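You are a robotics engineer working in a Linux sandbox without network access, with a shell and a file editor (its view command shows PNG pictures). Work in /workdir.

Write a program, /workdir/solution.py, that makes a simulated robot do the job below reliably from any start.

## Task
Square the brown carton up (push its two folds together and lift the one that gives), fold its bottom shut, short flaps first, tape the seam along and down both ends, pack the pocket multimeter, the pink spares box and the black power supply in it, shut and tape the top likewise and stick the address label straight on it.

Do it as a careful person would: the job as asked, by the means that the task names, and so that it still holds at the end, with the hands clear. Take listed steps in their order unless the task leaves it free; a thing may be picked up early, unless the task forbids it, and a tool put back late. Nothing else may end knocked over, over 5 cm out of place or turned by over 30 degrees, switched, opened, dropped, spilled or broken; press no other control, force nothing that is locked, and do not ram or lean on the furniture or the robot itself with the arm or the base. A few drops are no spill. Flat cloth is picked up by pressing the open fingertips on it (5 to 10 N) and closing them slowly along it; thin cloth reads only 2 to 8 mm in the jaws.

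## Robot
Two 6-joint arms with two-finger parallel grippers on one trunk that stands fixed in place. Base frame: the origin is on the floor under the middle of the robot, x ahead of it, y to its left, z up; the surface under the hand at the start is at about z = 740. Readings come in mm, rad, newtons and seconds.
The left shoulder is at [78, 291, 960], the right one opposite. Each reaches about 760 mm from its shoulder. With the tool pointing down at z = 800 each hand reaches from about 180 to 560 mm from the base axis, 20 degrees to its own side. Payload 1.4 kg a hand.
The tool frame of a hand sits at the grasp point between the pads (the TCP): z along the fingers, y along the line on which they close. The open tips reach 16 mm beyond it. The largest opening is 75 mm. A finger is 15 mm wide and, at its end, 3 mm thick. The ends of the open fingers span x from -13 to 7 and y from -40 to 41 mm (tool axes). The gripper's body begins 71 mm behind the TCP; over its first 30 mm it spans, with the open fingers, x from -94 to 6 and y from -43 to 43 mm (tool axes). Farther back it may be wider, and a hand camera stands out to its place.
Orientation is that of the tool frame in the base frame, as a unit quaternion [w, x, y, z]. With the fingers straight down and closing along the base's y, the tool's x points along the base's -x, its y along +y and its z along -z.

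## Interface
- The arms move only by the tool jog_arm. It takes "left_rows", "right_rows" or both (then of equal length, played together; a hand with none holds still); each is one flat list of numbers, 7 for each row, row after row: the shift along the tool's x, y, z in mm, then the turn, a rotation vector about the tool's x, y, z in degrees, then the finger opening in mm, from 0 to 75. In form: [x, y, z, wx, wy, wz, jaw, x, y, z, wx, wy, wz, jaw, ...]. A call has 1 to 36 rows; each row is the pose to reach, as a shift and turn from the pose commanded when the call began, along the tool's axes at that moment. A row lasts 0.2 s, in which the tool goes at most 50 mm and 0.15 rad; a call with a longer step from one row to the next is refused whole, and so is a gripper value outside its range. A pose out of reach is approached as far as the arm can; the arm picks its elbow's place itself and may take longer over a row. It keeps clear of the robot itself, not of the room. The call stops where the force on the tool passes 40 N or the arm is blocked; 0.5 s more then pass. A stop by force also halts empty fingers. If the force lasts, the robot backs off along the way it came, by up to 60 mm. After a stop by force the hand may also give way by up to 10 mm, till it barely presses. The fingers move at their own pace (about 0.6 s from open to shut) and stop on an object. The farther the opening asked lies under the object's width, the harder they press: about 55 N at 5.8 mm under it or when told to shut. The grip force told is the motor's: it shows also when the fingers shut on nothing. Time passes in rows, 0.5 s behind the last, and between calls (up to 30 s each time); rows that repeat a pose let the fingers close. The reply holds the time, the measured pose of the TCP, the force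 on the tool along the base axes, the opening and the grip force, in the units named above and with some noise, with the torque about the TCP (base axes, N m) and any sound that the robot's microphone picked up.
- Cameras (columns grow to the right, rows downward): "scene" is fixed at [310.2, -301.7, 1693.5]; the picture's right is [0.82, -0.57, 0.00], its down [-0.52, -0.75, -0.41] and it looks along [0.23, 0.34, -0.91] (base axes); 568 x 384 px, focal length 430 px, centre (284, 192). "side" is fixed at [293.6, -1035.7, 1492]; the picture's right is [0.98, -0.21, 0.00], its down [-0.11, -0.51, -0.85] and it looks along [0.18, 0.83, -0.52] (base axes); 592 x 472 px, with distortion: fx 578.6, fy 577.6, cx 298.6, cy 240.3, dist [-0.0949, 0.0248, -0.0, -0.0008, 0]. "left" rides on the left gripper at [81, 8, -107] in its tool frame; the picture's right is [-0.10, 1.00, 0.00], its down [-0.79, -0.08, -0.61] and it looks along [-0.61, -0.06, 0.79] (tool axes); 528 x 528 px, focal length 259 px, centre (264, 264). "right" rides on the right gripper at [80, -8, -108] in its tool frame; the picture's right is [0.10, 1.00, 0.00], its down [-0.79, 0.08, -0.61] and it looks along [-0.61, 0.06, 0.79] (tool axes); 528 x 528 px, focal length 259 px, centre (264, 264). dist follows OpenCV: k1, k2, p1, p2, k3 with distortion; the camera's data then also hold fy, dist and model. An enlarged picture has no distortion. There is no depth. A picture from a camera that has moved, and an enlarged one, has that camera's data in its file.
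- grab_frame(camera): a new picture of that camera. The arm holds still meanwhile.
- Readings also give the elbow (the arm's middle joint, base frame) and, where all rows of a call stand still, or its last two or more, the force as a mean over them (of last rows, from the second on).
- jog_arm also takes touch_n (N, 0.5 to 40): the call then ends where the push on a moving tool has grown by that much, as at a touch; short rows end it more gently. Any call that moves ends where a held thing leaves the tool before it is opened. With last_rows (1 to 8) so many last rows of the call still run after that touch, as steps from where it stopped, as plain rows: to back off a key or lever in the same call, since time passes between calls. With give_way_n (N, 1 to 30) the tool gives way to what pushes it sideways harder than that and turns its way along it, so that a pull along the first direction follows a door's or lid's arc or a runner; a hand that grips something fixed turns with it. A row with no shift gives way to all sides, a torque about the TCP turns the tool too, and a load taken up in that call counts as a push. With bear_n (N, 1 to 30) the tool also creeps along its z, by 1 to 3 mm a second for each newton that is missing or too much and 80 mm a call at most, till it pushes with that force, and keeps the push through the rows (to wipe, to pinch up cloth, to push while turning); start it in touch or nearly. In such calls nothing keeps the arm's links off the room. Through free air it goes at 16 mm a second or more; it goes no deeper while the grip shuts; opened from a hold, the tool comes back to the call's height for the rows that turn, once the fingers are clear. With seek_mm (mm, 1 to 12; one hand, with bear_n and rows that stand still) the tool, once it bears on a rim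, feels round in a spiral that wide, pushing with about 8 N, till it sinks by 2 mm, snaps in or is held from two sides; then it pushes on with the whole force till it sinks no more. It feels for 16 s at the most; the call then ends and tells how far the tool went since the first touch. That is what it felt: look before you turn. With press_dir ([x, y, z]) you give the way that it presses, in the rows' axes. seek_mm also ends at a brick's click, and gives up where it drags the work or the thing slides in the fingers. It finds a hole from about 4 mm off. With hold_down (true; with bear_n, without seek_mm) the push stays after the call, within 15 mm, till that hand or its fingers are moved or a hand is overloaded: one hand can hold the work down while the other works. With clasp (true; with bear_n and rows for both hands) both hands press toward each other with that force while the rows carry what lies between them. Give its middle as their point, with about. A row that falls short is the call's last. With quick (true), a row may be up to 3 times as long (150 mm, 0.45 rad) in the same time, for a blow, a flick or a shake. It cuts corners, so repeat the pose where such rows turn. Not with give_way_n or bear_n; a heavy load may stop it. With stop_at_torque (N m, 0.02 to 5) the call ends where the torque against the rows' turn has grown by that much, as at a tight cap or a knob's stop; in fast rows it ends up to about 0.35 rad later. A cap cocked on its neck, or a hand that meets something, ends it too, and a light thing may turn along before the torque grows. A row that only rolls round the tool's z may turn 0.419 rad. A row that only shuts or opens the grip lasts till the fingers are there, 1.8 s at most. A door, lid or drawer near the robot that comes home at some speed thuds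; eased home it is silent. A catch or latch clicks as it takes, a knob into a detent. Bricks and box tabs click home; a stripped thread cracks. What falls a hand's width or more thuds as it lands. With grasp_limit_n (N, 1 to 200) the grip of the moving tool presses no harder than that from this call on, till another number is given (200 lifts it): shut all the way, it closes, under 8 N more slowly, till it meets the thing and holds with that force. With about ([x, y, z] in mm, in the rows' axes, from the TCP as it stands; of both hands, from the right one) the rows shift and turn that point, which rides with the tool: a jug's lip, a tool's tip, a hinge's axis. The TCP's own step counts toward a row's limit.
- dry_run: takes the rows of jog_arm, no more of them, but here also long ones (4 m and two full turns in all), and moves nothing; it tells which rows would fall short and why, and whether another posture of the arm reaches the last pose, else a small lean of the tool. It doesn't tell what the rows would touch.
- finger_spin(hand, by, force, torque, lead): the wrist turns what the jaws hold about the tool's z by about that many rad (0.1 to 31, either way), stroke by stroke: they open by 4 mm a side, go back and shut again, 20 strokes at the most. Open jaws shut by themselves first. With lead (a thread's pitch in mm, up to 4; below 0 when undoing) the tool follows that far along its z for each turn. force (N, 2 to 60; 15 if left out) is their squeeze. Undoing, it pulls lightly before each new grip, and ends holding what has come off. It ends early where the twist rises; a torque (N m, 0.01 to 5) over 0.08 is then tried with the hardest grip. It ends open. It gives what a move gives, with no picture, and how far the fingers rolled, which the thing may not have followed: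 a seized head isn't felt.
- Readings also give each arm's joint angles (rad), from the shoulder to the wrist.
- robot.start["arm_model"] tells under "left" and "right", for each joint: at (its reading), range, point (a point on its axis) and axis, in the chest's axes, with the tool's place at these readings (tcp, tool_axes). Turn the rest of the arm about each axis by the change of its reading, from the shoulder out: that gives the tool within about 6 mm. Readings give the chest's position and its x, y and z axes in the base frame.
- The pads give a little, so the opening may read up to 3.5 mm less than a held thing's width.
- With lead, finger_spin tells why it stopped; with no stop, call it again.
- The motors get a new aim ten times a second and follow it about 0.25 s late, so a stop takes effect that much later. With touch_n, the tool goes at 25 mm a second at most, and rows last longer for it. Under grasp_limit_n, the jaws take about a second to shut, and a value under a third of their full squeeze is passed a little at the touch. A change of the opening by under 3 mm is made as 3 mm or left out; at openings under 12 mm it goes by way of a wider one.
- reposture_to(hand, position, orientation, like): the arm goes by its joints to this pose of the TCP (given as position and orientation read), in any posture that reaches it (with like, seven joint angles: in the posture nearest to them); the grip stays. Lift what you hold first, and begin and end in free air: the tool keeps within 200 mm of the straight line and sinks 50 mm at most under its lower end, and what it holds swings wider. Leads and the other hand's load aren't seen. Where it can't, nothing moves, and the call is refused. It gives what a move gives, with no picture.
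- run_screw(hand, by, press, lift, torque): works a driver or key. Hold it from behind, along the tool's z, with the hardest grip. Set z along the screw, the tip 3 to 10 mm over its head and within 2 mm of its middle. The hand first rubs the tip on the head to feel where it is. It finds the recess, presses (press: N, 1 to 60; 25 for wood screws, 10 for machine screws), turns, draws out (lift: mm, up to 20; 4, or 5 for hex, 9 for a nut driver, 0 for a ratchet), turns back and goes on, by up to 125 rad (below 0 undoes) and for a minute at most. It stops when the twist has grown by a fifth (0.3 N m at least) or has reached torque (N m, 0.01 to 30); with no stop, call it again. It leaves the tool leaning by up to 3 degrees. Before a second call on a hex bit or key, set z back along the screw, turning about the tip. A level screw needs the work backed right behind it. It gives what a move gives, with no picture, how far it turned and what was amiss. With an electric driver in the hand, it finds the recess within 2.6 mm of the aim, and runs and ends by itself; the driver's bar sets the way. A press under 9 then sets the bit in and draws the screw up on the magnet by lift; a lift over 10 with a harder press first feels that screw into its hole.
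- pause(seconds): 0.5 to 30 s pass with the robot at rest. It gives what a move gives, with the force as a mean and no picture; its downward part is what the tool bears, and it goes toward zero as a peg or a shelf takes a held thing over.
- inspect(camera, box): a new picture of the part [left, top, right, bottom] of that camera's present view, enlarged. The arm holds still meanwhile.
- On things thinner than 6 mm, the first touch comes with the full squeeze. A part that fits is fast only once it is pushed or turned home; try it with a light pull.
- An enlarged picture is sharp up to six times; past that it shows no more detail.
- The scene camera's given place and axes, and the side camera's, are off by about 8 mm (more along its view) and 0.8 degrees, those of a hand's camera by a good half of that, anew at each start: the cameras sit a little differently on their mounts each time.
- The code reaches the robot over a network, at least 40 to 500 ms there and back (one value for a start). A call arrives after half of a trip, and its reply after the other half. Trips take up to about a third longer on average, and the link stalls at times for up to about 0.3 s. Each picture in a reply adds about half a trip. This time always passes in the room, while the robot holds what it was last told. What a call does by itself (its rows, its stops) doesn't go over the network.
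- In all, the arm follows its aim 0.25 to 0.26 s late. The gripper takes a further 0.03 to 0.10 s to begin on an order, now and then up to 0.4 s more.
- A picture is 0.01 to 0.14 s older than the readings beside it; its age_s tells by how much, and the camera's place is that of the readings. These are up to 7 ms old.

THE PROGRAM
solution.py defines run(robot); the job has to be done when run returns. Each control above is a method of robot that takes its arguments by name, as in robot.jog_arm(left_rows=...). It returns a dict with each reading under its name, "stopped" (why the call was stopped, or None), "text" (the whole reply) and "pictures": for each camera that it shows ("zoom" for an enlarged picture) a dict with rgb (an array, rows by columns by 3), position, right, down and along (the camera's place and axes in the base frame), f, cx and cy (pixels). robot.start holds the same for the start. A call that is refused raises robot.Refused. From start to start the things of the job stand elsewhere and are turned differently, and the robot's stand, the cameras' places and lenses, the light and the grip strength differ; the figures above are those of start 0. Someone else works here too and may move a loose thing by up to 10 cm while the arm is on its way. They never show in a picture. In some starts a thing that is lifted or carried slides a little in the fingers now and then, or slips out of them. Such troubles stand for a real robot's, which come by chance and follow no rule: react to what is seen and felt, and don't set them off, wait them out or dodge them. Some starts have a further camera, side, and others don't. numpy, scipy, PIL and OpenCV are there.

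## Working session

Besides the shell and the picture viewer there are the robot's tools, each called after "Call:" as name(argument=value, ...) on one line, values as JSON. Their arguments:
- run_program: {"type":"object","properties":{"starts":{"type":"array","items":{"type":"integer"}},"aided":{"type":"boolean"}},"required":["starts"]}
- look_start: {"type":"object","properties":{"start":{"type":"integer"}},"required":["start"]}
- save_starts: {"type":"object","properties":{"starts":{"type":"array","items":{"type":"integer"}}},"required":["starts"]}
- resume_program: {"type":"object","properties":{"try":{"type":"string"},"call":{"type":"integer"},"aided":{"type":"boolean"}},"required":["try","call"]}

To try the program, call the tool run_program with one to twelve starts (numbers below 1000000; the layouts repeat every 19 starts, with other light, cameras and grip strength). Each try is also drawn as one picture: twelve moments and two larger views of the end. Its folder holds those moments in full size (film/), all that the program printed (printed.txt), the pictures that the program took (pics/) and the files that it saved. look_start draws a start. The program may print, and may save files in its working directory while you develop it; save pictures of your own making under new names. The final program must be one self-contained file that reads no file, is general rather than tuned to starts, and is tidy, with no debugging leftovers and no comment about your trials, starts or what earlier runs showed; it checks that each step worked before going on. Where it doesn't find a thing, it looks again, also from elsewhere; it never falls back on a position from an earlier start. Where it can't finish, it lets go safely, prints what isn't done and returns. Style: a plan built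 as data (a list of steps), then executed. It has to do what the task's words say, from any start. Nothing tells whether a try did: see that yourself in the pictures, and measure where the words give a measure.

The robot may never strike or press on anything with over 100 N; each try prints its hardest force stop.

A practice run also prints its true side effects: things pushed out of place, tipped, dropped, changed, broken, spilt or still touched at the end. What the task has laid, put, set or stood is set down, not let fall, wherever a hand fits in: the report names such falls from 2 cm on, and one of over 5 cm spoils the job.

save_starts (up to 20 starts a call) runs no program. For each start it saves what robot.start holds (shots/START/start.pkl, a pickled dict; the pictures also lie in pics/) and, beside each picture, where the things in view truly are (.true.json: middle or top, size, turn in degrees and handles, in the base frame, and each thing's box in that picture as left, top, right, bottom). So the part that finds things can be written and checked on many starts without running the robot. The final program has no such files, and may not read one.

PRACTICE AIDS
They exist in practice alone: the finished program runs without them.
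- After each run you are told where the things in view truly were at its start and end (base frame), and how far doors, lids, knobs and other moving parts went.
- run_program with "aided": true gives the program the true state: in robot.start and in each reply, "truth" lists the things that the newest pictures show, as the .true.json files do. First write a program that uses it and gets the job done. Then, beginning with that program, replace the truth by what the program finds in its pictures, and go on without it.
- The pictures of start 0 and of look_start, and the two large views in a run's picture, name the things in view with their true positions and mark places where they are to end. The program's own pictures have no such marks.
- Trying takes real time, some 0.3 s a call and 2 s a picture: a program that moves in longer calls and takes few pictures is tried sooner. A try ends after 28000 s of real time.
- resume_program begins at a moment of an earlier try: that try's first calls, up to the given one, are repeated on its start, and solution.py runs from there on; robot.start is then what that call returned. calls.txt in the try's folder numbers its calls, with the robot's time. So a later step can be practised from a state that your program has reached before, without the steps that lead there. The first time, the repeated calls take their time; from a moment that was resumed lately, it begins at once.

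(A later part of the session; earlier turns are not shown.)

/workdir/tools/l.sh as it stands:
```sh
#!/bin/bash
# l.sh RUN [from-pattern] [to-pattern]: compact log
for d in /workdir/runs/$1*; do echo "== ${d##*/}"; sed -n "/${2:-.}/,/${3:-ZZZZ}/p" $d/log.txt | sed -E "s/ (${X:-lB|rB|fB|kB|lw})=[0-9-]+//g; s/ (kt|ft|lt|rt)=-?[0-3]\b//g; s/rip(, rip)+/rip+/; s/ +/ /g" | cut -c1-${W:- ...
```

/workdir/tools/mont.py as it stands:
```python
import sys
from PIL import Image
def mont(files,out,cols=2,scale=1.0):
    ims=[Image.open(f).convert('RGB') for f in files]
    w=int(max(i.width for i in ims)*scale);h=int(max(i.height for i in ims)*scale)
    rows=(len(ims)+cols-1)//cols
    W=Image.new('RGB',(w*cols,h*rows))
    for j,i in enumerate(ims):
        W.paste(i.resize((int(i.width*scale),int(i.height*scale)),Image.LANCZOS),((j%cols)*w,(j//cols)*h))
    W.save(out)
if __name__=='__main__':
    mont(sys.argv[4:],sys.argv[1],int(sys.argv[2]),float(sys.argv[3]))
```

```bash
cd /workdir; cat src/world.py; cat src/dev.py
```

```text
class Box:
    def __init__(self, pose, size):
        self.pose, self.half = pose, np.array(size, float) / 2

    def distance(self, points):
        q = np.abs((points - self.pose.p) @ self.pose.R) - self.half
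        return np.linalg.norm(np.maximum(q, 0), axis=-1) + np.minimum(q.max(-1), 0)

    def at(self, place):
        return Box(place @ self.pose, 2 * self.half)


def block(pose, x, y, z):
    """A box given by its spans along the axes of a pose."""
    spans = np.array([x, y, z], float)
    return Box(pose @ Pose(spans.mean(1)), np.abs(spans[:, 1] - spans[:, 0]))


def level(p, yaw):
    return Pose(p, rot(UP, yaw))


def string_of_balls(a, b, radius, step=None, n=None):
    n = n or max(1, math.ceil(norm(np.subtract(b, a)) / (step or radius)))
    return np.column_stack([np.linspace(a, b, n + 1), np.full(n + 1, radius)])


@functools.lru_cache(None)
def hand_balls(side, jaw):
    """The hand as balls (x, y, z, radius) in the TCP's axes."""
    eye = (86, 8 if side == "left" else -8, -114)
    parts = [string_of_balls((-43, 0, -120), (-43, 0, -165), 34), string_of_balls((-10, 0, -135), eye, 8, 16), [(*eye, 19)]]
    for s in (-1, 1):
        for f in np.linspace(0, 1, 8):
            for y in (jaw / 2 + 1.5, jaw / 2 + 1.5 + 20 * f):
                parts.append(string_of_balls((6, s * y, 15 - 86 * f), (-7 - 86 * f, s * y, 15 - 86 * f), 1.5, 16))
        for y in (15, 42):
            parts.append(string_of_balls((-8, s * y, -86), (-80, s * y, -86), 15))
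    return np.vstack(parts)


def arm_balls(side, tcp, jaw, carried=None):
    """Hand, wrist and arm as balls in the base frame."""
    balls = hand_balls(side, round(jaw / 5) * 5)
    if carried is not None:
        balls = np.vstack([balls, carried])
    q = joints_for(side, tcp.p, tcp.R)[0]
    r = heading(math.degrees(q[0]) * (-1 if side == "left" else 1))
    along = lambda pitch: r * math.sin(pitch) + UP * math.cos(pitch)
    elbow = vec(60, 300 if side == "left" else -300, 960) + r * 20 + along(q[1]) * UPPER
    knuckle = tcp @ vec(-CRANK, 0, -HAND)
    link, out = along(q[1] + q[2] + q[3]), along(q[1] + q[2] + q[3] - math.pi / 2)
    wrist, motor = knuckle - link * WRIST, Pose(knuckle, np.column_stack([link, cross(out, link), out]))
    return np.vstack([carried_along(tcp, balls), carried_along(motor, MOTOR_BALLS),
                      string_of_balls(knuckle, wrist, 42, n=2), string_of_balls(wrist, elbow, 44, n=FOREARM_BALLS - 1)])


def clearance(balls, boxes):
    return min((np.min(b.distance(balls[:, :3]) - balls[:, 3]) for b in boxes), default=500.0)


def apart(balls, others):
    return np.min(cdist(balls[:, :3], others[:, :3]) - balls[:, 3:] - others[:, 3])


TABLE_TOP = block(ORIGIN, (-500, 1500), (-1500, 1500), (0, TABLE))
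STAND = [block(ORIGIN, (-300, 168), (-450, 450), (0, 884)), *(block(ORIGIN, (0, 120), (s * 245, s * 355), (0, 1005)) for s in (-1, 1))]
TRUNK_FRONT, FOREARM_BALLS = 95.0, 7
MOTOR_BALLS = np.array([(19 * cos(a), 19 * sin(a), z, 15) for a in range(0, 360, 60) for z in (52, 79)])

LONG, WIDE, HIGH, FLAP, CARD = 220.0, 150.0, 96.0, 76.0, 3.5
ON_FLAPS, ON_BOTTOM = HIGH + FLAP, HIGH + CARD


class Carton:
    """The opened carton. Its pose lies in the middle of its lower end, x to the right, z to its upper end;
    rim is the height of the upper creases, skew how far it is out of square, folded how far the upper flaps are bent in."""
    PLACES = {"left": (-1, 0), "right": (1, 0), "near": (0, -1), "far": (0, 1)}

    def __init__(self, pose, rim, skew=0.0, **folded):
        self.pose, self.rim, self.skew = pose, rim, skew
        self.folded = {**dict.fromkeys(self.PLACES, 0.0), **folded}
        self.u, self.t = pose.R[:, 0], cross(UP, pose.R[:, 0])
        self.stands, self.flat = pose.R[2, 2] > 0.7, min(self.folded["near"], self.folded["far"]) > 84
        self.place = level((*(pose @ vec(0, 0, rim - HIGH / 2))[:2], TABLE), bearing(self.u))

    def bent(self, **folded):
        return Carton(self.pose, self.rim, self.skew, **{**self.folded, **folded})

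    def moved(self, pose):
        return Carton(pose, self.rim, self.skew, **self.folded)

    def loose(self):
        """The flaps that have been bent and lie uppermost, unless they are held flat."""
        bent = [name for name, angle in self.folded.items() if angle > 15 and not self.flat]
        return [name for name in bent if name not in SIDES] or bent

    def at(self, x=0.0, y=0.0, z=0.0):
        return self.pose @ vec(x, y, self.rim + z)

    def holds(self, point):
        """Whether a point lies between the walls or the upright flaps."""
        return block(self.pose, (-LONG / 2, LONG / 2), (-WIDE / 2, WIDE / 2), (0, self.rim + FLAP)).distance(point) < 0

    def flap(self, name, angle=None):
        """A flap's pose: in the middle of its crease, y outward from its face, z toward its free edge."""
        (x, y), s, c = self.PLACES[name], sin(self.skew), cos(self.skew)
        out, up = self.pose.R @ vec(x * c, y - x * s, 0), self.pose.R[:, 2]
        upright = Pose(self.at(x * LONG / 2 + y * s * WIDE / 2, y * c * WIDE / 2, -CARD * abs(x)), frame(up, y=out))
        return upright.turned(cross(out, up), self.folded[name] if angle is None else angle)

    def leaf(self, name, angle=None):
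        half = (WIDE if self.PLACES[name][0] else LONG) / 2 - 3
        return block(self.flap(name, angle), (-half, half), (0, CARD), (0, FLAP))

    def boxes(self):
        parts = []
        for name, (x, _) in self.PLACES.items():
            crease, half, wall = self.flap(name, 0), (WIDE if x else LONG) / 2, HIGH - 2 * CARD * abs(x)
            parts.append(block(crease, (-half, half), (0, CARD), (-wall, 0)))
            if not (self.flat and x):
                parts.append(self.leaf(name))
            if self.rim == ON_FLAPS:
                parts.append(block(crease, (3 - half, half - 3), (0, CARD), (-wall - FLAP, -wall)))
        if self.rim == ON_BOTTOM:
            parts.append(block(self.pose, (-LONG / 2, LONG / 2), (-WIDE / 2, WIDE / 2), (0, 2 * CARD)))
        return parts


def lying(place, rim, skew=0.0):
    """The carton on its side with the upper end toward the robot; place is on the table under the middle of its walls."""
    return Carton(place @ Pose((0, rim - HIGH / 2, WIDE / 2 * cos(skew) + CARD), rot((1, 0, 0), 90)), rim, skew)


def flat_carton(place, opened=2.0):
    """The panels of the carton lying on its front wall; place is under the middle of that wall, x toward the right fold."""
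    boxes, corner = [], place @ Pose((-LONG / 2, 0, CARD + 1))
    for length, turn in ((LONG, opened), (WIDE, 180 - opened), (LONG, opened), (WIDE, 0)):
        crease = HIGH / 2 - (CARD if length == WIDE else 0)
        boxes.append(block(corner, (0, length), (-crease, crease), (-CARD, 0)))
        boxes += [block(corner, (3, length - 3), (s * crease, s * (crease + FLAP)), (-CARD, 0)) for s in (-1, 1)]
        corner = corner @ Pose((length, 0, 0), rot((0, -1, 0), turn))
    return boxes


def brick(x, y, z):
    return block(ORIGIN, (-x / 2, x / 2), (-y / 2, y / 2), (0, z))


def carried_along(place, balls):
    return np.column_stack([place @ balls[:, :3], balls[:, 3]])


FLAT, GUN, LABEL, LEAFLET = "flat carton", "tape gun", "address label", "leaflet"
METER, SPARES, SUPPLY = "pocket multimeter", "pink spares box", "black power supply"
ITEMS = {METER: (105.0, 55.0, 29.0), SPARES: (90.0, 50.0, 28.0), SUPPLY: (80.0, 45.0, 30.0)}
LABEL_HEIGHT, SHEET = 75.0, Pose((0, 0, 0), rot((-1, 0, 0), 28))
PINCH = Pose((0, -40, LABEL_HEIGHT))
LABEL_BALLS = np.vstack([string_of_balls(PINCH @ (x, 0, 0), PINCH @ (x, 85, -14), 18) for x in (-22, 22)])

# Each thing's axes start on the table: under an item's middle (x along it), the label's middle (y into the feeder),
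# the middle of the leaflet's foot (y backward) and the middle of the gun's roll (x toward its nose).
BODIES = {**{name: [brick(*size)] for name, size in ITEMS.items()},
          FLAT: [block(ORIGIN, (-110, 260), (-124, 124), (0, 13))],
          LABEL: [block(ORIGIN, (-60, 60), (-33, 85), (0, 76)), block(ORIGIN, (-39, 39), (-58, 0), (73, 77))],
          LEAFLET: [block(SHEET, (-210, 210), (0, 100), (0, 300))],
          GUN: [block(level((0, 0, 0), yaw), (-52, 52), (-24, 24), (0, 56)) for yaw in (0, 45, 90, 135)]
          + [block(ORIGIN, (-186, -55), (-37, -13), (0, 46)), block(level((0, 0, 0), -30), (50, 132), (-14, 24), (0, 58))]}
ROLLER, HANDLE = Pose((103.5, -61, 30)), vec(-88, -25.5, 26)
GUN_BALLS = np.vstack([[(28 * cos(a), 28 * sin(a), 30, 27) for a in range(0, 360, 45)],
                       string_of_balls((-175, -25, 30), (-60, -25, 30), 16), string_of_balls((104, -61, 10), (104, -61, 46), 12),
                       string_of_balls((88, -38, 8), (88, -38, 50), 7), string_of_balls((-55, -40, 3), (95, -60, 3), 5, 15)])


def item_balls(name):
    length, width, height = ITEMS[name]
    r = height / 2
    return np.vstack([string_of_balls((r - length / 2, y, r), (length / 2 - r, y, r), r) for y in (r - width / 2, width / 2 - r)])


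# How a thing that has slipped can come to stand on its edge: its axes in those of a place on the table.
STANCES = {**{name: [Pose((0, height / 2, width / 2), rot((1, 0, 0), 90))] for name, (_, width, height) in ITEMS.items()},
           GUN: [Pose((0, roll / 3, z), rot((0, -1, 0), pitch) @ rot((1, 0, 0), roll)) for roll, pitch, z in ((90, 7, 59), (-90, 21, 54), (-90, -51, 54))]}

# How a thing is held: its width at the grip, the opening and the force for it, its shape, its working point and its load.
Hold = collections.namedtuple("Hold", "width opening force balls point load")
HOLDS = {**{name: Hold(size[1] - 2, size[1] + 20, 22, item_balls(name), ORIGIN, (1.0, UP * 15)) for name, size in ITEMS.items()},
         GUN: Hold(22, 60, 200, GUN_BALLS, ROLLER, (4.0, vec(-105, 50, -5))), LABEL: Hold(0, 14, 20, LABEL_BALLS, PINCH, None)}
# development helpers (never part of the final program)
import json, pickle, os, time, sys
from PIL import Image
np.set_printoptions(precision=1, suppress=True, linewidth=200)
_log = open('log.txt', 'a')
def L(*a):
    print(*a, file=_log); _log.flush()
_n = [0]
def savepic(pic, name, rig=None, truth=None):
    Image.fromarray(pic['rgb']).save(name + '.png')
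    d = {k: v for k, v in pic.items() if k != 'rgb'}
    if rig is not None:
        d['now'] = {k: v for k, v in rig.now.items() if k not in ('pictures', 'truth', 'text')}
    d['truth'] = truth
    pickle.dump(d, open(name + '.pkl', 'wb'))
def proj(pic, P):
    d = np.asarray(P, float) - pic['position']
    z = d @ np.asarray(pic['along'])
    return np.stack([pic['cx'] + pic['f'] * (d @ np.asarray(pic['right'])) / z, pic['cy'] + pic['f'] * (d @ np.asarray(pic['down'])) / z], -1)
FIX = {}; TR = {}
def fixed_cam(rig, cam):
    if cam not in FIX:
        FIX[cam] = rig.robot.start.get('pictures', {}).get(cam) or rig.robot.grab_frame(camera=cam)['pictures'][cam]
    return FIX[cam]
def snap(rig, name, cam='side', at=None, size=250):
    if at is None:
        r = rig.robot.grab_frame(camera=cam); pic = r['pictures'][cam]
    else:
        base = fixed_cam(rig, cam) if cam in ('side', 'scene') else rig.robot.grab_frame(camera=cam)['pictures'][cam]
        u = proj(base, at); H, W = base['rgb'].shape[:2]
        s = base['f'] * size / np.linalg.norm(np.asarray(at) - base['position'])
        sy = s * H / W
        u = [min(max(u[0], s), W - s), min(max(u[1], sy), H - sy)]
        box = [max(0, u[0] - s), max(0, u[1] - sy), min(W, u[0] + s), min(H, u[1] + sy)]
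        r = rig.robot.inspect(camera=cam, box=[int(round(b)) for b in box]); pic = r['pictures']['zoom']
    _n[0] += 1
    savepic(pic, f's{_n[0]:03d}_{name}_{cam}', rig, list(TR.values()))
    return pic
CALLS = []
class Counted:
    def __init__(self, robot, n=0):
        self._r, self.n = robot, n
        self.start, self.Refused = robot.start, robot.Refused
    def __getattr__(self, name):
        f = getattr(self._r, name)
        def call(**k):
            self.n += 1
            r = f(**k)
            for x in (r.get('truth') or []): TR[x['name']] = x
            if r.get('stopped') or 'out of reach' in r.get('text', ''): L('   !! call', self.n, r.get('stopped'), [l for l in r['text'].splitlines() if 'reach' in l][:1])
            if r.get('sound'): L('   sound', self.n, r['sound'])
            return r
        return call
def pk(o):
    return ('P', o.p, o.R) if isinstance(o, Pose) else {k: pk(v) for k, v in o.items()} if isinstance(o, dict) else [pk(v) for v in o] if isinstance(o, list) else ('O', type(o).__name__, pk({k: v for k, v in o.__dict__.items() if k not in ('rig', 'robot')})) if type(o).__name__ in globals() and hasattr(o, '__dict__') and not isinstance(o, np.ndarray) else o
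def unpk(o):
    if isinstance(o, tuple) and len(o) == 3 and isinstance(o[0], str) and o[0] == 'P': return Pose(o[1], o[2])
    if isinstance(o, tuple) and len(o) == 3 and isinstance(o[0], str) and o[0] == 'O':
        x = globals()[o[1]].__new__(globals()[o[1]]); x.__dict__.update(unpk(o[2])); return x
    return {k: unpk(v) for k, v in o.items()} if isinstance(o, dict) else [unpk(v) for v in o] if isinstance(o, list) else o
JOB=[None]; FAKE=os.getcwd().startswith('/tmp/fake')
def mark(job, name):
    rig=job.rig; state={k:v for k,v in job.__dict__.items() if k not in('rig','left','right')}
    pickle.dump(dict(n=rig.robot.n, hands=pk(rig.hands), world=pk(rig.world), now={k: v for k, v in rig.now.items() if k != 'pictures'}, tr=TR, fix=FIX, frame=pk(FRAME), state=pk(state)), open(f'mark_{name}.pkl', 'wb'))
    L(f'MARK {name} call {rig.robot.n} t={rig.now["clock"]:.0f}')
def begin(robot, run=None, name=None):
    if run is None:
        rig = Rig(Counted(robot)); TR.update({x['name']: x for x in robot.start.get('truth') or []})
        for c in ('side', 'scene'):
            if c in robot.start['pictures']: FIX[c] = robot.start['pictures'][c]
        JOB[0]=Job(rig); return JOB[0]
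    import glob
    m = pickle.load(open(glob.glob(f'/workdir/runs/{run}*/mark_{name}.pkl')[0], 'rb'))
    rig = Rig.__new__(Rig); rig.robot = Counted(robot, m['n']); rig.now = m['now']
    rig.hands = unpk(m['hands']); rig.left, rig.right = rig.hands['left'], rig.hands['right']
    for h in rig.hands.values(): h.rig = rig; h.__dict__.setdefault('astray',False)
    rig.world = {**unpk(m['world']),'stand':STAND}; TR.update(m['tr']); FIX.update(m['fix']); FRAME[:]=unpk(m['frame'])
    JOB[0]=job=Job(rig); job.__dict__.update(unpk(m['state'])); job.brink=job.brink or 300; job.packed=job.packed if isinstance(job.packed,dict) else dict.fromkeys(job.packed,ORIGIN); job.labelled=int(job.labelled); job.sealed=job.sealed if 'sealed' in m['state'] else set(job.taped); return job
FRAME=[]
def note(*a):
    rig=JOB[0].rig
    if os.environ.get("N")==a[0]: print(*a)
    if not FAKE: line(rig,' '.join(str(np.round(x,1)) if not isinstance(x,str) else x for x in a)+' '+' '.join(x[7:] for x in rig.now['text'].splitlines() if x.startswith('heard')))
def true_place(name):
    key,off,k={FLAT:('brown carton',(0,0,0),0),GUN:('blue tape gun',(35,11,0),0),LEAFLET:('carton leaflet',(0,-93,0),0),LABEL:(LABEL,(0,0,0),0)}.get(name,(name,(0,0,0),90))
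    if key in TR: return level((*TR[key]['centre'][:2],TABLE),TR[key]['yaw']+k)@Pose(off)
def off(p,t,period=360):
    if t is None or not FRAME: return ''
    t=FRAME[0]@t; return f'err {(t.inv()@p.p)[:2]} {wrap(bearing(p.R[:,0])-bearing(t.R[:,0]),period):.1f}'
def spy(g):
    snap0,loc0,lc0,survey0=Job.snapshot,locate,locate_carton,survey
    def snapshot(self,side,bare=False):
        v=snap0(self,side,bare); _n[0]+=1; v.n=_n[0]; f=f'p{_n[0]:03d}_{"held_" if bare else ""}{side}'; Image.fromarray(v.rgb).save(f+'.png')
        pickle.dump(dict(view=pk({k:x for k,x in v.__dict__.items() if k not in('rgb','shade','edges','free')}),free=np.packbits(v.free),truth=dict(TR),box=pk(self.box),world=pk(self.rig.world),frame=pk(FRAME),hands=pk(self.rig.hands),now={k:x for k,x in self.rig.now.items() if k!='pictures'},places=pk(self.places)),open(f+'.pkl','wb')); return v
    def loc(views,outline,*a):
        t=time.time(); s=loc0(views,outline,*a); n=next((k for k,o in [*LOOKS.items(),*INSIDE_LOOKS.items()] if o is outline),'EDGEWISE')
        if len(views)<5 or not s.sure: L(f'   see {n.split()[0 if n==SPARES else -1]} p{views[0].n} e{s.edges:.2f} c{s.colours:.2f} d{s.doubt:.1f} {"" if s.sure else "UNSURE"} moved',vec(*a[0].gap(s.found)),off(s.found,true_place(n),180 if n in ITEMS else 360))
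        return s
    def lc(views,box,*a):
        t=time.time(); s=lc0(views,box,*a); b=s.found; w=[TR.get(f'brown carton {k} wall') for k in SIDES]
        tp=level((*(np.add(w[0]['centre'],w[1]['centre'])/2)[:2],TABLE),TR['brown carton']['yaw']) if all(w) else None
        L(f'   see box p{views[0].n} e{s.edges:.2f} d{s.doubt:.1f} {"" if s.sure else "UNSURE"} moved',vec(*box.pose.gap(b.pose)),off(b.place,tp,180),f'skew {b.skew:.0f}/{90-w[0]["now"] if w[0] else 0:.0f}',np.round(list(b.folded.values())).astype(int),flaps(),f'{time.time()-t:.0f}s')
        return s
    def sv(job):
        survey0(job); N=[n for n in job.places if true_place(n)]
        if N:
            A,B=(np.array([f(n).p[:2] for n in N]) for f in(true_place,job.places.get)); a,b=A-A.mean(0),B-B.mean(0); R=rot(UP,math.degrees(math.atan2(np.sum(a[:,0]*b[:,1]-a[:,1]*b[:,0]),np.sum(a*b))))
            FRAME[:]=[Pose(vec(*B.mean(0),0)-R@vec(*A.mean(0),0),R)]; L('survey edge',job.edge,job.brink,'worst',round(max(norm((FRAME[0]@true_place(n)).p-job.places[n].p) for n in N),1))
    if not FAKE: Job.snapshot=snapshot; g['locate']=loc; g['locate_carton']=lc; PLAN[0]=PLAN[0]._replace(action=sv)
MARKS=dict(zip([x.name for x in PLAN],'survey share flat room square stood slid short tuck long tape chk up pm aside pp ps short2 tuck2 long2 tape2 chk2 got laid label back'.split()))
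class Stop(BaseException): pass
LAST=[None]; NT=[0,99]
def done(job,step):
    n=MARKS[step.name]
    if FAKE: L(n)
    else: mark(job,n)
    if n==LAST[0]: raise Stop
def failed(job,step,e):
    import traceback; NT[0]+=1; L('TROUBLE',MARKS[step.name],e,'@'+'>'.join(f'{f.name}:{f.lineno}' for f in traceback.extract_tb(e.__traceback__) if f.filename.endswith('steps.py')))
    if not FAKE: line(job.rig,'   at'); snap(job.rig,'trouble','scene'); mark(job,f'trouble{NT[0]}')
    if NT[0]>=NT[1] or FAKE: raise Stop
def play(job,last=None,troubles=99,upset=False):
    LAST[0]=last; NT[:]=0,troubles
    try:
        if upset: free_hands(job); take_stock(job)
        left=carry_out(job,PLAN); L('LEFT',[MARKS[x.name] for x in left]); free_hands(job)
    except Stop: pass
    except Exception:
        import traceback
        if FAKE: raise
        L(traceback.format_exc(limit=-4))
def flaps():
    return ' '.join(f"{''.join(w[0] if w not in ('bottom','back') else ('B' if w=='bottom' else 'k') for w in n.split()[2:4])}={x['now']:.0f}" for n,x in sorted(TR.items()) if 'now' in x and abs(x['now'])>0.6 and 'back wall' not in n and 'right wall' not in n)
def line(rig, tag, sides=SIDES):
    c = TR.get('brown carton', {})
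    L(tag, *(s[0]+'m%d,%d,%d F%d,%d,%d'%(*np.round(rig.hands[s].miss),*np.round(rig.now.get(s+"_mean force",rig.now[s+"_force"]))) for s in sides), flaps(), 'C', *(int(v) for v in [*c.get('centre',()),c.get('yaw',0),c.get('tilt',0)]))
def dsnap(name,size=110):
    if FAKE: return
    job=JOB[0]; snap(job.rig,name,'side' if 'side' in FIX else 'scene',label_place(job.box)@vec(0,20,10),size)
def snap_on(tag,size=120,at=None):
    """take zoomed pictures whenever note(tag) is called"""
    g=globals(); old=g['note']
    def n2(*a):
        old(*a); rig=JOB[0].rig
        if a[0]==tag:
            for c in FIX: snap(rig,tag,c,at() if at else (rig.left.pose.p+rig.right.pose.p)/2,size)
    g['note']=n2
```

```bash
cd /workdir; tools/l.sh 078 | cut -c1-200 | head -52; python3 tools/mont.py v/a.png 3 0.9 runs/078_start136/p014_right.png runs/078_start136/p015_right.png runs/078_start136/p019_right.png runs/078_start136/p020_right.png runs/078_start136/p025_right.png runs/078_start136/p030_right.png
```

```text
== 078_start136
 see box p1 e0.47 d0.2 moved [5. 0.1] err [-1.4 -2.5] -0.3 skew -2/1 [90 90 90 90] kt=90 ft=90 lt=90 rt=90 1s
 see gun p3 e0.11 c0.20 d0.8 UNSURE moved [27.6 7. ] err [48.8 52. ] 3.2
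 see gun p3 e0.10 c0.29 d0.7 UNSURE moved [107.5 37.6] err [ 4.1 -43.8] -41.4
 see EDGEWISE p3 e0.49 c0.67 d0.4 moved [83.2 6. ] 
 see EDGEWISE p3 e0.13 c0.72 d0.7 UNSURE moved [95.4 18.6] 
 see EDGEWISE p3 e0.04 c0.04 d0.8 UNSURE moved [ 8. 29.3] 
way 35 15 -1 25 lm-2,0,2 F-1,1,0 rm0,1,1 F0,0,1 kt=90 ft=90 lt=90 rt=90 C 486 -125 790 -60 90
 see label p5 e0.90 c0.60 d0.4 moved [2.3 0.3] err [1.3 1.5] -0.1
way 35 15 -1 25 lm0,-1,1 F1,-1,-1 rm0,0,0 F1,0,0 kt=90 ft=90 lt=90 rt=90 C 486 -125 790 -60 90
pinched 0.4 lm0,0,1 F0,0,-1 rm0,0,0 F0,1,0 kt=90 ft=90 lt=90 rt=90 C 486 -125 790 -60 90
MARK got call 509 t=1463
hangs 78.1 [-1.9 -1.6 0.7] -1.2 lm-2,-1,3 F0,2,0 rm0,-1,-1 F-1,1,0 kt=90 ft=90 lt=90 rt=90 C 486 -125 790 -60 90
 see box p7 e0.64 d2.1 UNSURE moved [3. 0.] err [ 1.5 -2.3] -0.3 skew 1/1 [90 90 90 90] kt=90 ft=90 lt=90 rt=90 1s
 see box p8 e0.61 d0.4 moved [0.7 0.2] err [-1.8 -1.9] -0.1 skew -3/1 [90 90 90 90] kt=90 ft=90 lt=90 rt=90 1s
laid lm0,0,1 F0,-1,1 rm0,1,1 F-2,0,0 kt=90 ft=90 lt=90 rt=90 C 486 -125 790 -60 90
pressed lm-1,0,-1 F1,-1,0 rm0,-1,-2 F-2,0,7 kt=90 ft=90 lt=90 rt=90 C 486 -124 790 -60 90
away lm0,-1,0 F1,-1,-1 rm0,1,-1 F1,0,-2 kt=90 ft=90 lt=90 rt=90 C 485 -124 790 -60 90
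MARK laid call 523 t=1504
 see box p10 e0.29 d0.2 moved [2. 0.1] err [-0.3 -0.5] -0.0 skew -2/1 [90 90 90 90] kt=90 ft=90 lt=90 rt=90 1s
dabbed lm1,0,0 F0,0,0 rm0,0,-2 F0,0,-1 kt=90 ft=90 lt=90 rt=90 C 485 -124 790 -60 90
dabbed lm1,0,0 F0,0,0 rm0,1,-1 F0,0,-1 kt=90 ft=90 lt=90 rt=90 C 485 -124 790 -60 90
dabbed lm1,0,0 F0,0,0 rm1,1,-1 F0,0,-1 kt=90 ft=90 lt=90 rt=90 C 485 -124 790 -60 90
 see box p11 e0.34 d0.2 moved [2. 0.1] err [-0. -2.5] 0.1 skew -3/1 [90 90 90 90] kt=90 ft=90 lt=90 rt=90 1s
label 84.5 [ 3.3 -1.4 -0.1] [0. 0. 0.3] [ 0. -0.3 0.8] lm1,0,0 F0,0,0 rm0,1,0 F1,1,0 kt=90 ft=90 lt=90 rt=90 C 485 -124 790 -60 90
MARK label call 538 t=1553
flat right 45 45 4.1 lm1,0,0 F0,0,0 rm0,1,0 F1,1,0 kt=90 ft=90 lt=90 rt=90 C 485 -124 790 -60 90
 see gun p15 e0.16 c0.47 d1.1 UNSURE moved [39.1 4.1] err [ 22.4 -16.4] -16.9
 see gun p15 e0.15 c0.38 d0.7 UNSURE moved [31.4 0. ] err [24.3 -6.9] -12.8
 see EDGEWISE p15 e0.49 c0.61 d0.5 moved [33.8 12. ] 
 see EDGEWISE p15 e0.18 c0.59 d0.6 UNSURE moved [40.5 9.1] 
 see EDGEWISE p15 e0.06 c0.00 d0.6 UNSURE moved [85.5 36.8] 
TROUBLE back the tape gun stands on its edge @return_gun:347>lay_flat:276
 at lm1,0,0 F0,0,0 rm1,0,0 F3,-2,0 kt=90 ft=90 lt=90 rt=90 C 485 -124 790 -60 90
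MARK trouble1 call 543 t=1571
 see box p17 e0.45 d0.1 moved [1.9 0.4] err [-1.9 -3. ] -0.3 skew -2/1 [90 90 90 90] kt=90 ft=90 lt=90 rt=90 1s
flat right 30 90 8.4 lm-2,0,2 F0,0,1 rm0,-2,0 F0,0,0 kt=90 ft=90 lt=90 rt=90 C 485 -124 790 -60 90
 see gun p19 e0.08 c0.01 d1.5 UNSURE moved [39.8 12.1] err [ 20.3 -15.4] -2.7
 see gun p19 e0.16 c0.00 d0.8 UNSURE moved [87.9 41.7] err [ 8.5 -63.4] 26.9
 see EDGEWISE p19 e0.27 c0.00 d0.5 UNSURE moved [ 43.8 168.4] 
 see EDGEWISE p19 e0.22 c0.00 d0.8 UNSURE moved [42. 30.2] 
 see EDGEWISE p19 e0.11 c0.00 d0.7 UNSURE moved [31.9 11.7] 
 see gun p20 e0.10 c0.48 d0.7 UNSURE moved [47.3 4.6] err [ 6.8 -22.2] -19.4
 see gun p19 e0.07 c0.34 d0.5 UNSURE moved [45.4 4.3] err [ 6.8 -20.3] -19.1
 see EDGEWISE p19 e0.56 c0.77 d0.3 moved [41.3 14.7] 
 see EDGEWISE p19 e0.18 c0.78 d0.4 UNSURE moved [45.7 11.4] 
 see EDGEWISE p19 e0.07 c0.55 d0.5 UNSURE moved [72.7 30.1] 
TROUBLE back the tape gun stands on its edge @return_gun:347>lay_flat:276
 at lm1,0,1 F0,0,0 rm0,0,0 F0,0,-1 kt=90 ft=90 lt=90 rt=90 C 485 -124 790 -60 90
MARK trouble2 call 562 t=1625
 see box p22 e0.53 d0.2 moved [1. 0.5] err [-2.2 -4. ] 0.1 skew -1/1 [90 90 90 90] kt=90 ft=90 lt=90 rt=90 1s
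flat right 30 0 12.4 lm-1,2,2 F0,0,0 rm0,-1,0 F0,-1,1 kt=90 ft=90 lt=90 rt=90 C 485 -124 790 -60 90
```

View /workdir/v/a.png

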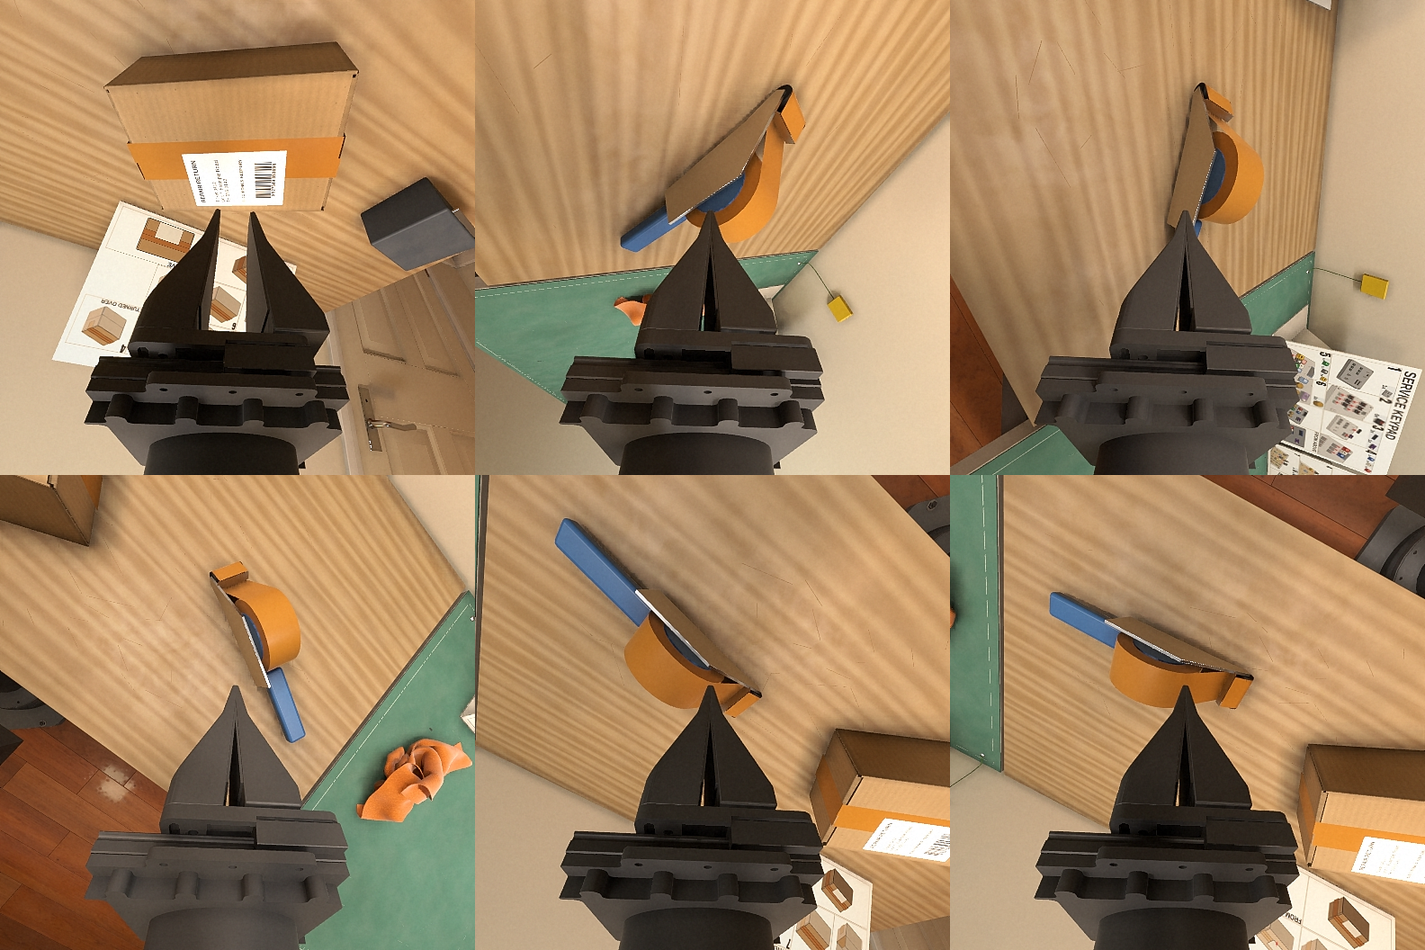

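```bash
cd /workdir; cat src/base.py | sed -n 1,112p | grep -n "def turned" -A6; grep -n "^def pointing" -A8 src/*.py; cat /tmp/w/ed.py; cat tools/go.py
```

```text
src/steps.py:1:def pointing(p, toward, lean):
src/steps.py-2-    """Fingers that lean from straight down toward a level direction, with the camera behind them."""
src/steps.py-3-    return Pose(p, frame(toward * sin(lean) - UP * cos(lean), x=-toward * cos(lean) - UP * sin(lean)))
src/steps.py-4-
src/steps.py-5-
src/steps.py-6-def outward(side, p):
src/steps.py-7-    return unit((p - shoulder(side)) * vec(1, 1, 0))
src/steps.py-8-
src/steps.py-9-
def sub(f,a,b,n=1):
    s=open(f).read(); assert s.count(a)>=1,(f,a); assert n==0 or s.count(a)==n,(f,a,s.count(a)); open(f,'w').write(s.replace(a,b))
def between(f,a,b,new):
    s=open(f).read(); assert s.count(a)==1,(f,a,s.count(a)); i=s.index(a); j=s.index(b,i); open(f,'w').write(s[:i]+new+s[j:])
L,F,W,S,R,P,D=('/workdir/src/'+x+'.py' for x in 'look find world steps rig plan dev'.split())
# go.py LAST NTROUBLES [RUN MARK [extra code]]: write the dev solution.py (from the start, or resumed at a mark) and print the call number
import sys,re,glob
a=sys.argv[1:]; src="import sys; sys.path.insert(0,'/workdir/tools')\nfrom load import load; load(globals())\ndef run(robot):\n"
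if len(a)<3: src+=f"    play(begin(robot),'{a[0]}',{a[1]})\n"
else:
    src+=f"    job=begin(robot,'{a[2]}','{a[3]}'); {a[4] if a[4:] else 'pass'}\n    play(job,'{a[0]}',{a[1]},{a[3].startswith('trouble')})\n"
    print(re.findall(f'MARK {a[3]} call \\d+',open(glob.glob(f'/workdir/runs/{a[2]}*/log.txt')[0]).read()))
open('/workdir/solution.py','w').write(src)
```

```bash
cd /workdir; grep -n "turned" -B1 -A5 src/base.py; cat src/rig.py
```

```text
class Trouble(Exception):
    """A step did not work out."""


class Pose:
    def __init__(self, p, R=np.eye(3)):
        self.p, self.R = np.array(p, float), np.array(R, float)

    def __matmul__(self, other):
        if isinstance(other, Pose):
            return Pose(self.p + self.R @ other.p, self.R @ other.R)
        return np.asarray(other, float) @ self.R.T + self.p

    def __add__(self, shift):
        return Pose(self.p + shift, self.R)

    def __sub__(self, shift):
        return Pose(self.p - shift, self.R)

    def inv(self):
        return Pose(-self.R.T @ self.p, self.R.T)

    def toward(self, other, t):
        return Pose(self.p + (other.p - self.p) * t, self.R @ from_rotvec(rotvec(self.R.T @ other.R) * t))

    def turned(self, axis, deg, about=None):
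        about = self.p if about is None else about
        Q = rot(axis, deg)
        return Pose(about + Q @ (self.p - about), Q @ self.R)

    def gap(self, other):
        """Distance (mm) and angle (degrees) to another pose."""
        return norm(other.p - self.p), math.degrees(norm(rotvec(self.R.T @ other.R)))


ORIGIN, TIP = Pose((0, 0, 0)), Pose((3, 0, 16))
SPRINGS = vec(330, 280, 250, 11.5, 14, 10)
PLAY = np.radians(vec(0.035, 0.035, 0.035, 0.4, 0.4, 0.4))
FOOT_LEAN = np.radians(vec(0, -0.85, 0))
SWEEP = vec(500, 500, 400, 260, 200, 120)


def shoulder(side):
    return vec(60, 300 if side == "left" else -300, 960)


def pose_for(side, q):
    """The pose of the TCP at these joint angles."""
    s = 1.0 if side == "left" else -1.0
    r, n = heading(math.degrees(-s * q[0])), heading(math.degrees(-s * q[0]) + 90)
    fore, pitch, yaw = q[1] + q[2] - FORE_BEND, q[1] + q[2] + q[3], s * (q[4] - math.pi / 2)
    link = r * math.sin(pitch) + UP * math.cos(pitch)
    w = (shoulder(side) + r * (20 + UPPER * math.sin(q[1]) + FORE * math.sin(fore))
         + UP * (UPPER * math.cos(q[1]) + FORE * math.cos(fore)) + link * WRIST)
    z = link * math.cos(yaw) + n * math.sin(yaw)
    x0 = cross(n, link)
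    x = x0 * math.cos(q[5]) - s * cross(z, x0) * math.sin(q[5])
    return Pose(w + z * HAND + x * CRANK, np.column_stack([x, cross(z, x), z]))


def own_weight(side, q):
    """The torques (N m) that the arm's own weight puts on its joints."""
    s = 1.0 if side == "left" else -1.0
    upper, fore, pitch = UPPER * math.sin(q[1]), FORE * math.sin(q[1] + q[2] - FORE_BEND), q[1] + q[2] + q[3]
    yaw = s * (q[4] - math.pi / 2)
    hand = (WRIST + 50 * math.cos(yaw)) * math.sin(pitch)
    return vec(0, 2.95 * upper + 1.72 * fore + hand, 1.72 * fore + hand, hand, 50 * s * math.sin(yaw) * math.cos(pitch), 0) / 102


def jacobian(side, q, tool=TIP):
    """Shift (m) and turn (rad) of the working point for a radian of each joint."""
    at, columns = pose_for(side, q) @ tool, []
    for k in range(6):
        near = pose_for(side, q + np.eye(6)[k] * 1e-4) @ tool
        D = near.R @ at.R.T
        columns.append(vec(*(near.p - at.p) / 1000, D[2, 1], D[0, 2], D[1, 0]) / 1e-4)
    return np.column_stack(columns)


class Flaws:
    """How an arm differs from its readings: the joints' zeros, the place of its foot and the slip of its camera."""
    SPREAD = vec(0.012, 0.012, 0.015, 0.05, 0.025, 0.03, 11, 3, 3, 0.005, 0.005, 0.004, 3, 3, 9, 0.006, 0.006, 0.006)

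    def __init__(self, side, x=np.zeros(18)):
        x, foot = x * self.SPREAD, Pose(shoulder(side))
        self.side, self.zero, self.slip = side, x[:6], Pose(x[12:15], from_rotvec(x[15:]))
        self.base = foot @ Pose(x[6:9], from_rotvec(x[9:12] + FOOT_LEAN)) @ foot.inv()

    def true(self, read, strain=lambda q: 0.0):
        """The TCP as it truly is when the motors tell read."""
        q = joints_for(self.side, read.p, read.R)[0] + self.zero
        return self.base @ pose_for(self.side, q + PLAY * (own_weight(self.side, q) - strain(q)))

    def joints(self, tcp):
        """The true joint angles for a pose of the TCP, and the room left to their limits."""
        tcp = self.base.inv() @ tcp
        return joints_for(self.side, tcp.p, tcp.R, self.zero)


class Hand:
    """One arm: its working point (tool), where that is to be (goal) and what it is to exert there (push)."""

    def __init__(self, side, rig):
        self.side, self.rig = side, rig
        self.tool, self.load, self.held, self.carried = TIP, None, None, None
        self.flaws, self.push, self.bias = Flaws(side), np.zeros(3), np.zeros(6)
        self.aim, self.goal, self.astray = self.read, self.pose, False
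        self.jaw = float(np.clip(self.width, 0, 75))

    @property
    def other(self):
        return self.rig.right if self is self.rig.left else self.rig.left

    @property
    def read(self):
        """The TCP as the motors tell it."""
        return Pose(self.rig.now[self.side + "_position"], from_quat(self.rig.now[self.side + "_orientation"]))

    @property
    def pose(self):
        """The working point as it truly is."""
        return self.flaws.true(self.read, lambda q: self.strain(q, self.push)) @ self.tool

    @property
    def width(self):
        return self.rig.now[self.side + "_grip_width"]

    @property
    def force(self):
        return np.array(self.rig.now[self.side + "_force"])

    @property
    def miss(self):
        return self.pose.p - self.goal.p

    def use(self, tool, load=None):
        """Work with another point of the hand; load is the weight (N) it carries and its place from that point."""
        self.goal = self.goal @ self.tool.inv() @ tool
        self.tool, self.load, self.bias = tool, load, np.zeros(6)

    def joints(self, pose):
        return self.flaws.joints(pose @ self.tool.inv())[0]

    def posed(self, q):
        return self.flaws.base @ pose_for(self.side, q) @ self.tool

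    def reach(self, pose):
        return self.flaws.joints(pose @ self.tool.inv())[1]

    def balls(self, pose=None, jaw=None):
        return arm_balls(self.side, (pose or self.goal) @ self.tool.inv(), self.jaw if jaw is None else jaw, self.carried)

    def room(self, pose, jaw=None, but=(), alone=False):
        """How far the arm would be from the things around it and, unless alone, from the other arm."""
        balls = self.balls(pose, jaw)
        room = clearance(balls, self.rig.things(*but))
        room = min(room, np.min(balls[:-FOREARM_BALLS, 0] - balls[:-FOREARM_BALLS, 3]) - TRUNK_FRONT)
        return room if alone else min(room, apart(balls, self.other.balls()) - 10)

    def ease(self, pose, jaw, near, carton, beside=None):
        """Turn a pose about its working point no more than it takes to be in reach and clear of things and of the balls beside it."""
        boxes = [b for b in self.rig.things("carton") + carton if b.distance(pose.p) < 420]
        turned = lambda w: Pose(pose.p, pose.R @ from_rotvec(w))

        def lacks(w):
            balls = self.balls(turned(w), jaw)
            need = np.minimum(0.16 * np.linalg.norm(balls[:, :3] - pose.p, axis=1) - 4, 10) + balls[:, 3]
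            rooms = [b.distance(balls[:, :3]) for b in boxes]
            if beside is not None:
                rooms.append(np.min(cdist(balls[:, :3], beside[:, :3]) - beside[:, 3], axis=1))
            return np.concatenate([w * 12, [150 * max(0.0, 0.17 - self.reach(turned(w)))], np.maximum(need - np.min(rooms, axis=0), 0)])

        first = np.zeros(3) if near is None else rotvec(pose.R.T @ near.R)
        return turned(least_squares(lacks, first, x_scale=0.1, max_nfev=25, ftol=1e-3).x)

    def strain(self, q, push):
        """The joint torques that it takes to exert push and to bear the load."""
        if not self.load and not push.any():
            return np.zeros(6)
        weight, place = self.load or (0.0, np.zeros(3))
        torque = cross((pose_for(self.side, q) @ self.tool).R @ place / 1000, UP * weight)
        return jacobian(self.side, q, self.tool).T @ vec(*push + UP * weight, *torque)

    def command(self, goal, push):
        """The TCP pose to ask for, so that the springy joints leave the working point at goal."""
        q = self.joints(goal)
        give = self.strain(q, push) * (1 / SPRINGS + PLAY) - PLAY * own_weight(self.side, q)
        return pose_for(self.side, q - self.flaws.zero + self.bias + give)

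    def trim(self, *held, gain=0.9):
        """Correct for what the hand missed its goal by, except along the directions in which something holds it."""
        for n in held:
            self.goal = self.goal + n * (n @ self.miss)
        q = self.joints(self.goal)
        J = jacobian(self.side, q, self.tool)
        slip = vec(*-self.miss / 1000, *rotvec(self.goal.R @ self.pose.R.T))
        free = np.eye(6) - sum(np.outer(vec(*n, 0, 0, 0), vec(*n, 0, 0, 0)) for n in held)
        give = free @ (J / SPRINGS) @ J.T @ free
        self.bias = self.bias + gain * J.T @ np.linalg.solve(give + np.eye(6) * 1e-5, free @ slip) / SPRINGS


class Rig:
    """The robot, moved by poses in the base frame."""

    def __init__(self, robot):
        self.robot, self.now = robot, robot.start
        self.left, self.right = Hand("left", self), Hand("right", self)
        self.hands = {"left": self.left, "right": self.right}
        self.world = {"table": [TABLE_TOP], "stand": STAND}

    def things(self, *but):
        return [box for name, boxes in self.world.items() if name not in but for box in boxes]

    def heard(self, sound):
        return bool(re.search(rf"^heard.*\b{sound}\b", self.now["text"], re.MULTILINE))

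    def go(self, *keys, speed=200.0, turn=40.0, rest=2, **options):
        """Move through keys ({side: pose, side_push: force, side_jaw: opening}); returns why it stopped, or None."""
        hands = [h for s, h in self.hands.items() if any(k.startswith(s) for key in keys for k in key)]
        rows = {h.side: [] for h in hands}
        last = {h.side: h.aim for h in hands}
        for key in keys:
            ends = {h.side: (key.get(h.side, h.goal), key.get(h.side + "_push", h.push)) for h in hands}
            gaps = [h.goal.gap(ends[h.side][0]) for h in hands]
            parts = max([1] + [math.ceil(max(d / 120, a / 25)) for d, a in gaps])
            for k in range(1, parts + 1):
                aims = {h.side: h.command(h.goal.toward(ends[h.side][0], k / parts),
                                          h.push + (ends[h.side][1] - h.push) * k / parts) for h in hands}
                step, swing = min(48.0, key.get("speed", speed) * 0.2), min(8.2, key.get("turn", turn) * 0.2)
                n = max([key.get("rows", 1)] + [math.ceil(max(d / step, a / swing) - 1e-6)
                                                for d, a in (last[s].gap(aims[s]) for s in aims)])
                for h in hands:
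                    jaw = key.get(h.side + "_jaw", h.jaw)
                    rows[h.side] += [(last[h.side].toward(aims[h.side], (i + 1) / n), jaw) for i in range(n)]
                last = aims
            for h in hands:
                h.goal, h.push = ends[h.side]
                h.jaw = key.get(h.side + "_jaw", h.jaw)
        return self.play({s: r + r[-1:] * rest for s, r in rows.items()}, **options)

    def move(self, *keys, **options):
        why = self.go(*keys, **options)
        if why:
            raise Trouble(f"a hand was stopped: {why}")

    def play(self, rows, **options):
        for first in range(0, max(len(r) for r in rows.values()), 36):
            args = {}
            for s, r in rows.items():
                back, flat = self.hands[s].aim.inv(), []
                for pose, jaw in r[first:first + 36]:
                    step = back @ pose
                    flat += [*step.p, *np.degrees(rotvec(step.R)), np.clip(jaw, 0, 75)]
                args[s + "_rows"] = [round(float(x), 4) for x in flat]
            self.now = self.robot.jog_arm(**args, **options)
            short = [float(a) + 100 * float(b) for a, b in re.findall(r"short by ([\d.]+) mm and ([\d.]+) rad", self.now["text"])]
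            why = self.now["stopped"] or ("out of reach" if max(short, default=0) > 9 else None)
            for s, r in rows.items():
                hand = self.hands[s]
                hand.astray = hand.astray or bool(why or short)
                hand.aim = hand.read if why else r[first:first + 36][-1][0]
                if why:
                    hand.push, hand.bias = np.zeros(3), np.zeros(6)
                    hand.goal = hand.pose
            if why:
                return why
        return None

    def way(self, side, goal, jaw):
        """Poses that lead the hand to goal through free air: trees grown in the joints from both ends, then straightened."""
        hand, dice = self.hands[side], np.random.default_rng(0)
        jaw = max(jaw, hand.jaw)
        ends = [hand.joints(p) for p in (hand.goal, goal)]
        rooms = [hand.room(p, jaw) - 2 for p in (hand.goal, goal)]
        length = lambda a, b: np.linalg.norm((a - b) * SWEEP, axis=-1)
        steps = lambda a, b: np.linspace(a, b, 2 + int(length(a, b) / 18))[1:]

        def free(q):
            needs = [max(r, r * math.exp(-length(q, e) / 120)) + 0.08 * length(q, e) for r, e in zip(rooms, ends)]
            return hand.room(hand.posed(q), jaw) >= min(22.0, *needs)

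        def grow(tree, to):
            route = min(tree, key=lambda route: length(route[-1], to))
            for q in itertools.takewhile(free, steps(route[-1], to)):
                route = route + [q]
                tree.append(route)
            return route

        trees = [[[q]] for q in ends]
        routes = [grow(trees[0], ends[1]), [ends[1]]]
        for k in itertools.count():
            if length(routes[0][-1], routes[1][-1]) < 1e-6:
                break
            if k > 1500:
                raise Trouble(f"no free way for the {side} hand")
            q = ends[0] + (ends[1] - ends[0]) * dice.uniform() + dice.normal(0, 0.25 + min(k, 300) / 600, 6)
            routes[k % 2] = grow(trees[k % 2], np.clip(q, LIMITS[:, 0] + 0.25, LIMITS[:, 1] - 0.15))
            routes[1 - k % 2] = grow(trees[1 - k % 2], routes[k % 2][-1])
        route = routes[0] + routes[1][-2::-1]
        for _ in range(40 if k else 0):
            i, j = sorted(dice.integers(0, len(route), 2))
            if j > i + 2 and all(free(q) for q in steps(route[i], route[j])):
                route[i + 1:j + 1] = list(steps(route[i], route[j]))
        return [hand.posed(q) for q in route[2:-1:2]] + [goal]

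    def travel(self, side, goal, jaw=None, speed=230.0, **options):
        """Move one hand through free air."""
        hand = self.hands[side]
        jaw = hand.jaw if jaw is None else jaw
        hand.bias = np.zeros(6)
        keys = [{side: p, side + "_push": np.zeros(3), side + "_jaw": jaw} for p in self.way(side, goal, jaw)]
        self.move(*keys, speed=speed, **options)
        if hand.astray:
            with contextlib.suppress(self.robot.Refused):
                self.now = self.robot.reposture_to(hand=side, position=hand.aim.p.tolist(), orientation=to_quat(hand.aim.R),
                                                   like=self.now[side + "_joint angles"])
                hand.astray = False

    def let_go(self, *sides):
        """Stop pushing, and leave the hands where they are."""
        for side in sides:
            self.hands[side].bias = np.zeros(6)
        self.go({**{s: Pose(self.hands[s].pose.p, self.hands[s].goal.R) for s in sides}, **{s + "_push": np.zeros(3) for s in sides}},
                speed=80, rest=0)

    def grip(self, side, opening, **options):
        return self.go({side + "_jaw": opening}, rest=1, **options)

    def pause(self, seconds=0.5):
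        self.now = self.robot.pause(seconds=seconds)
```

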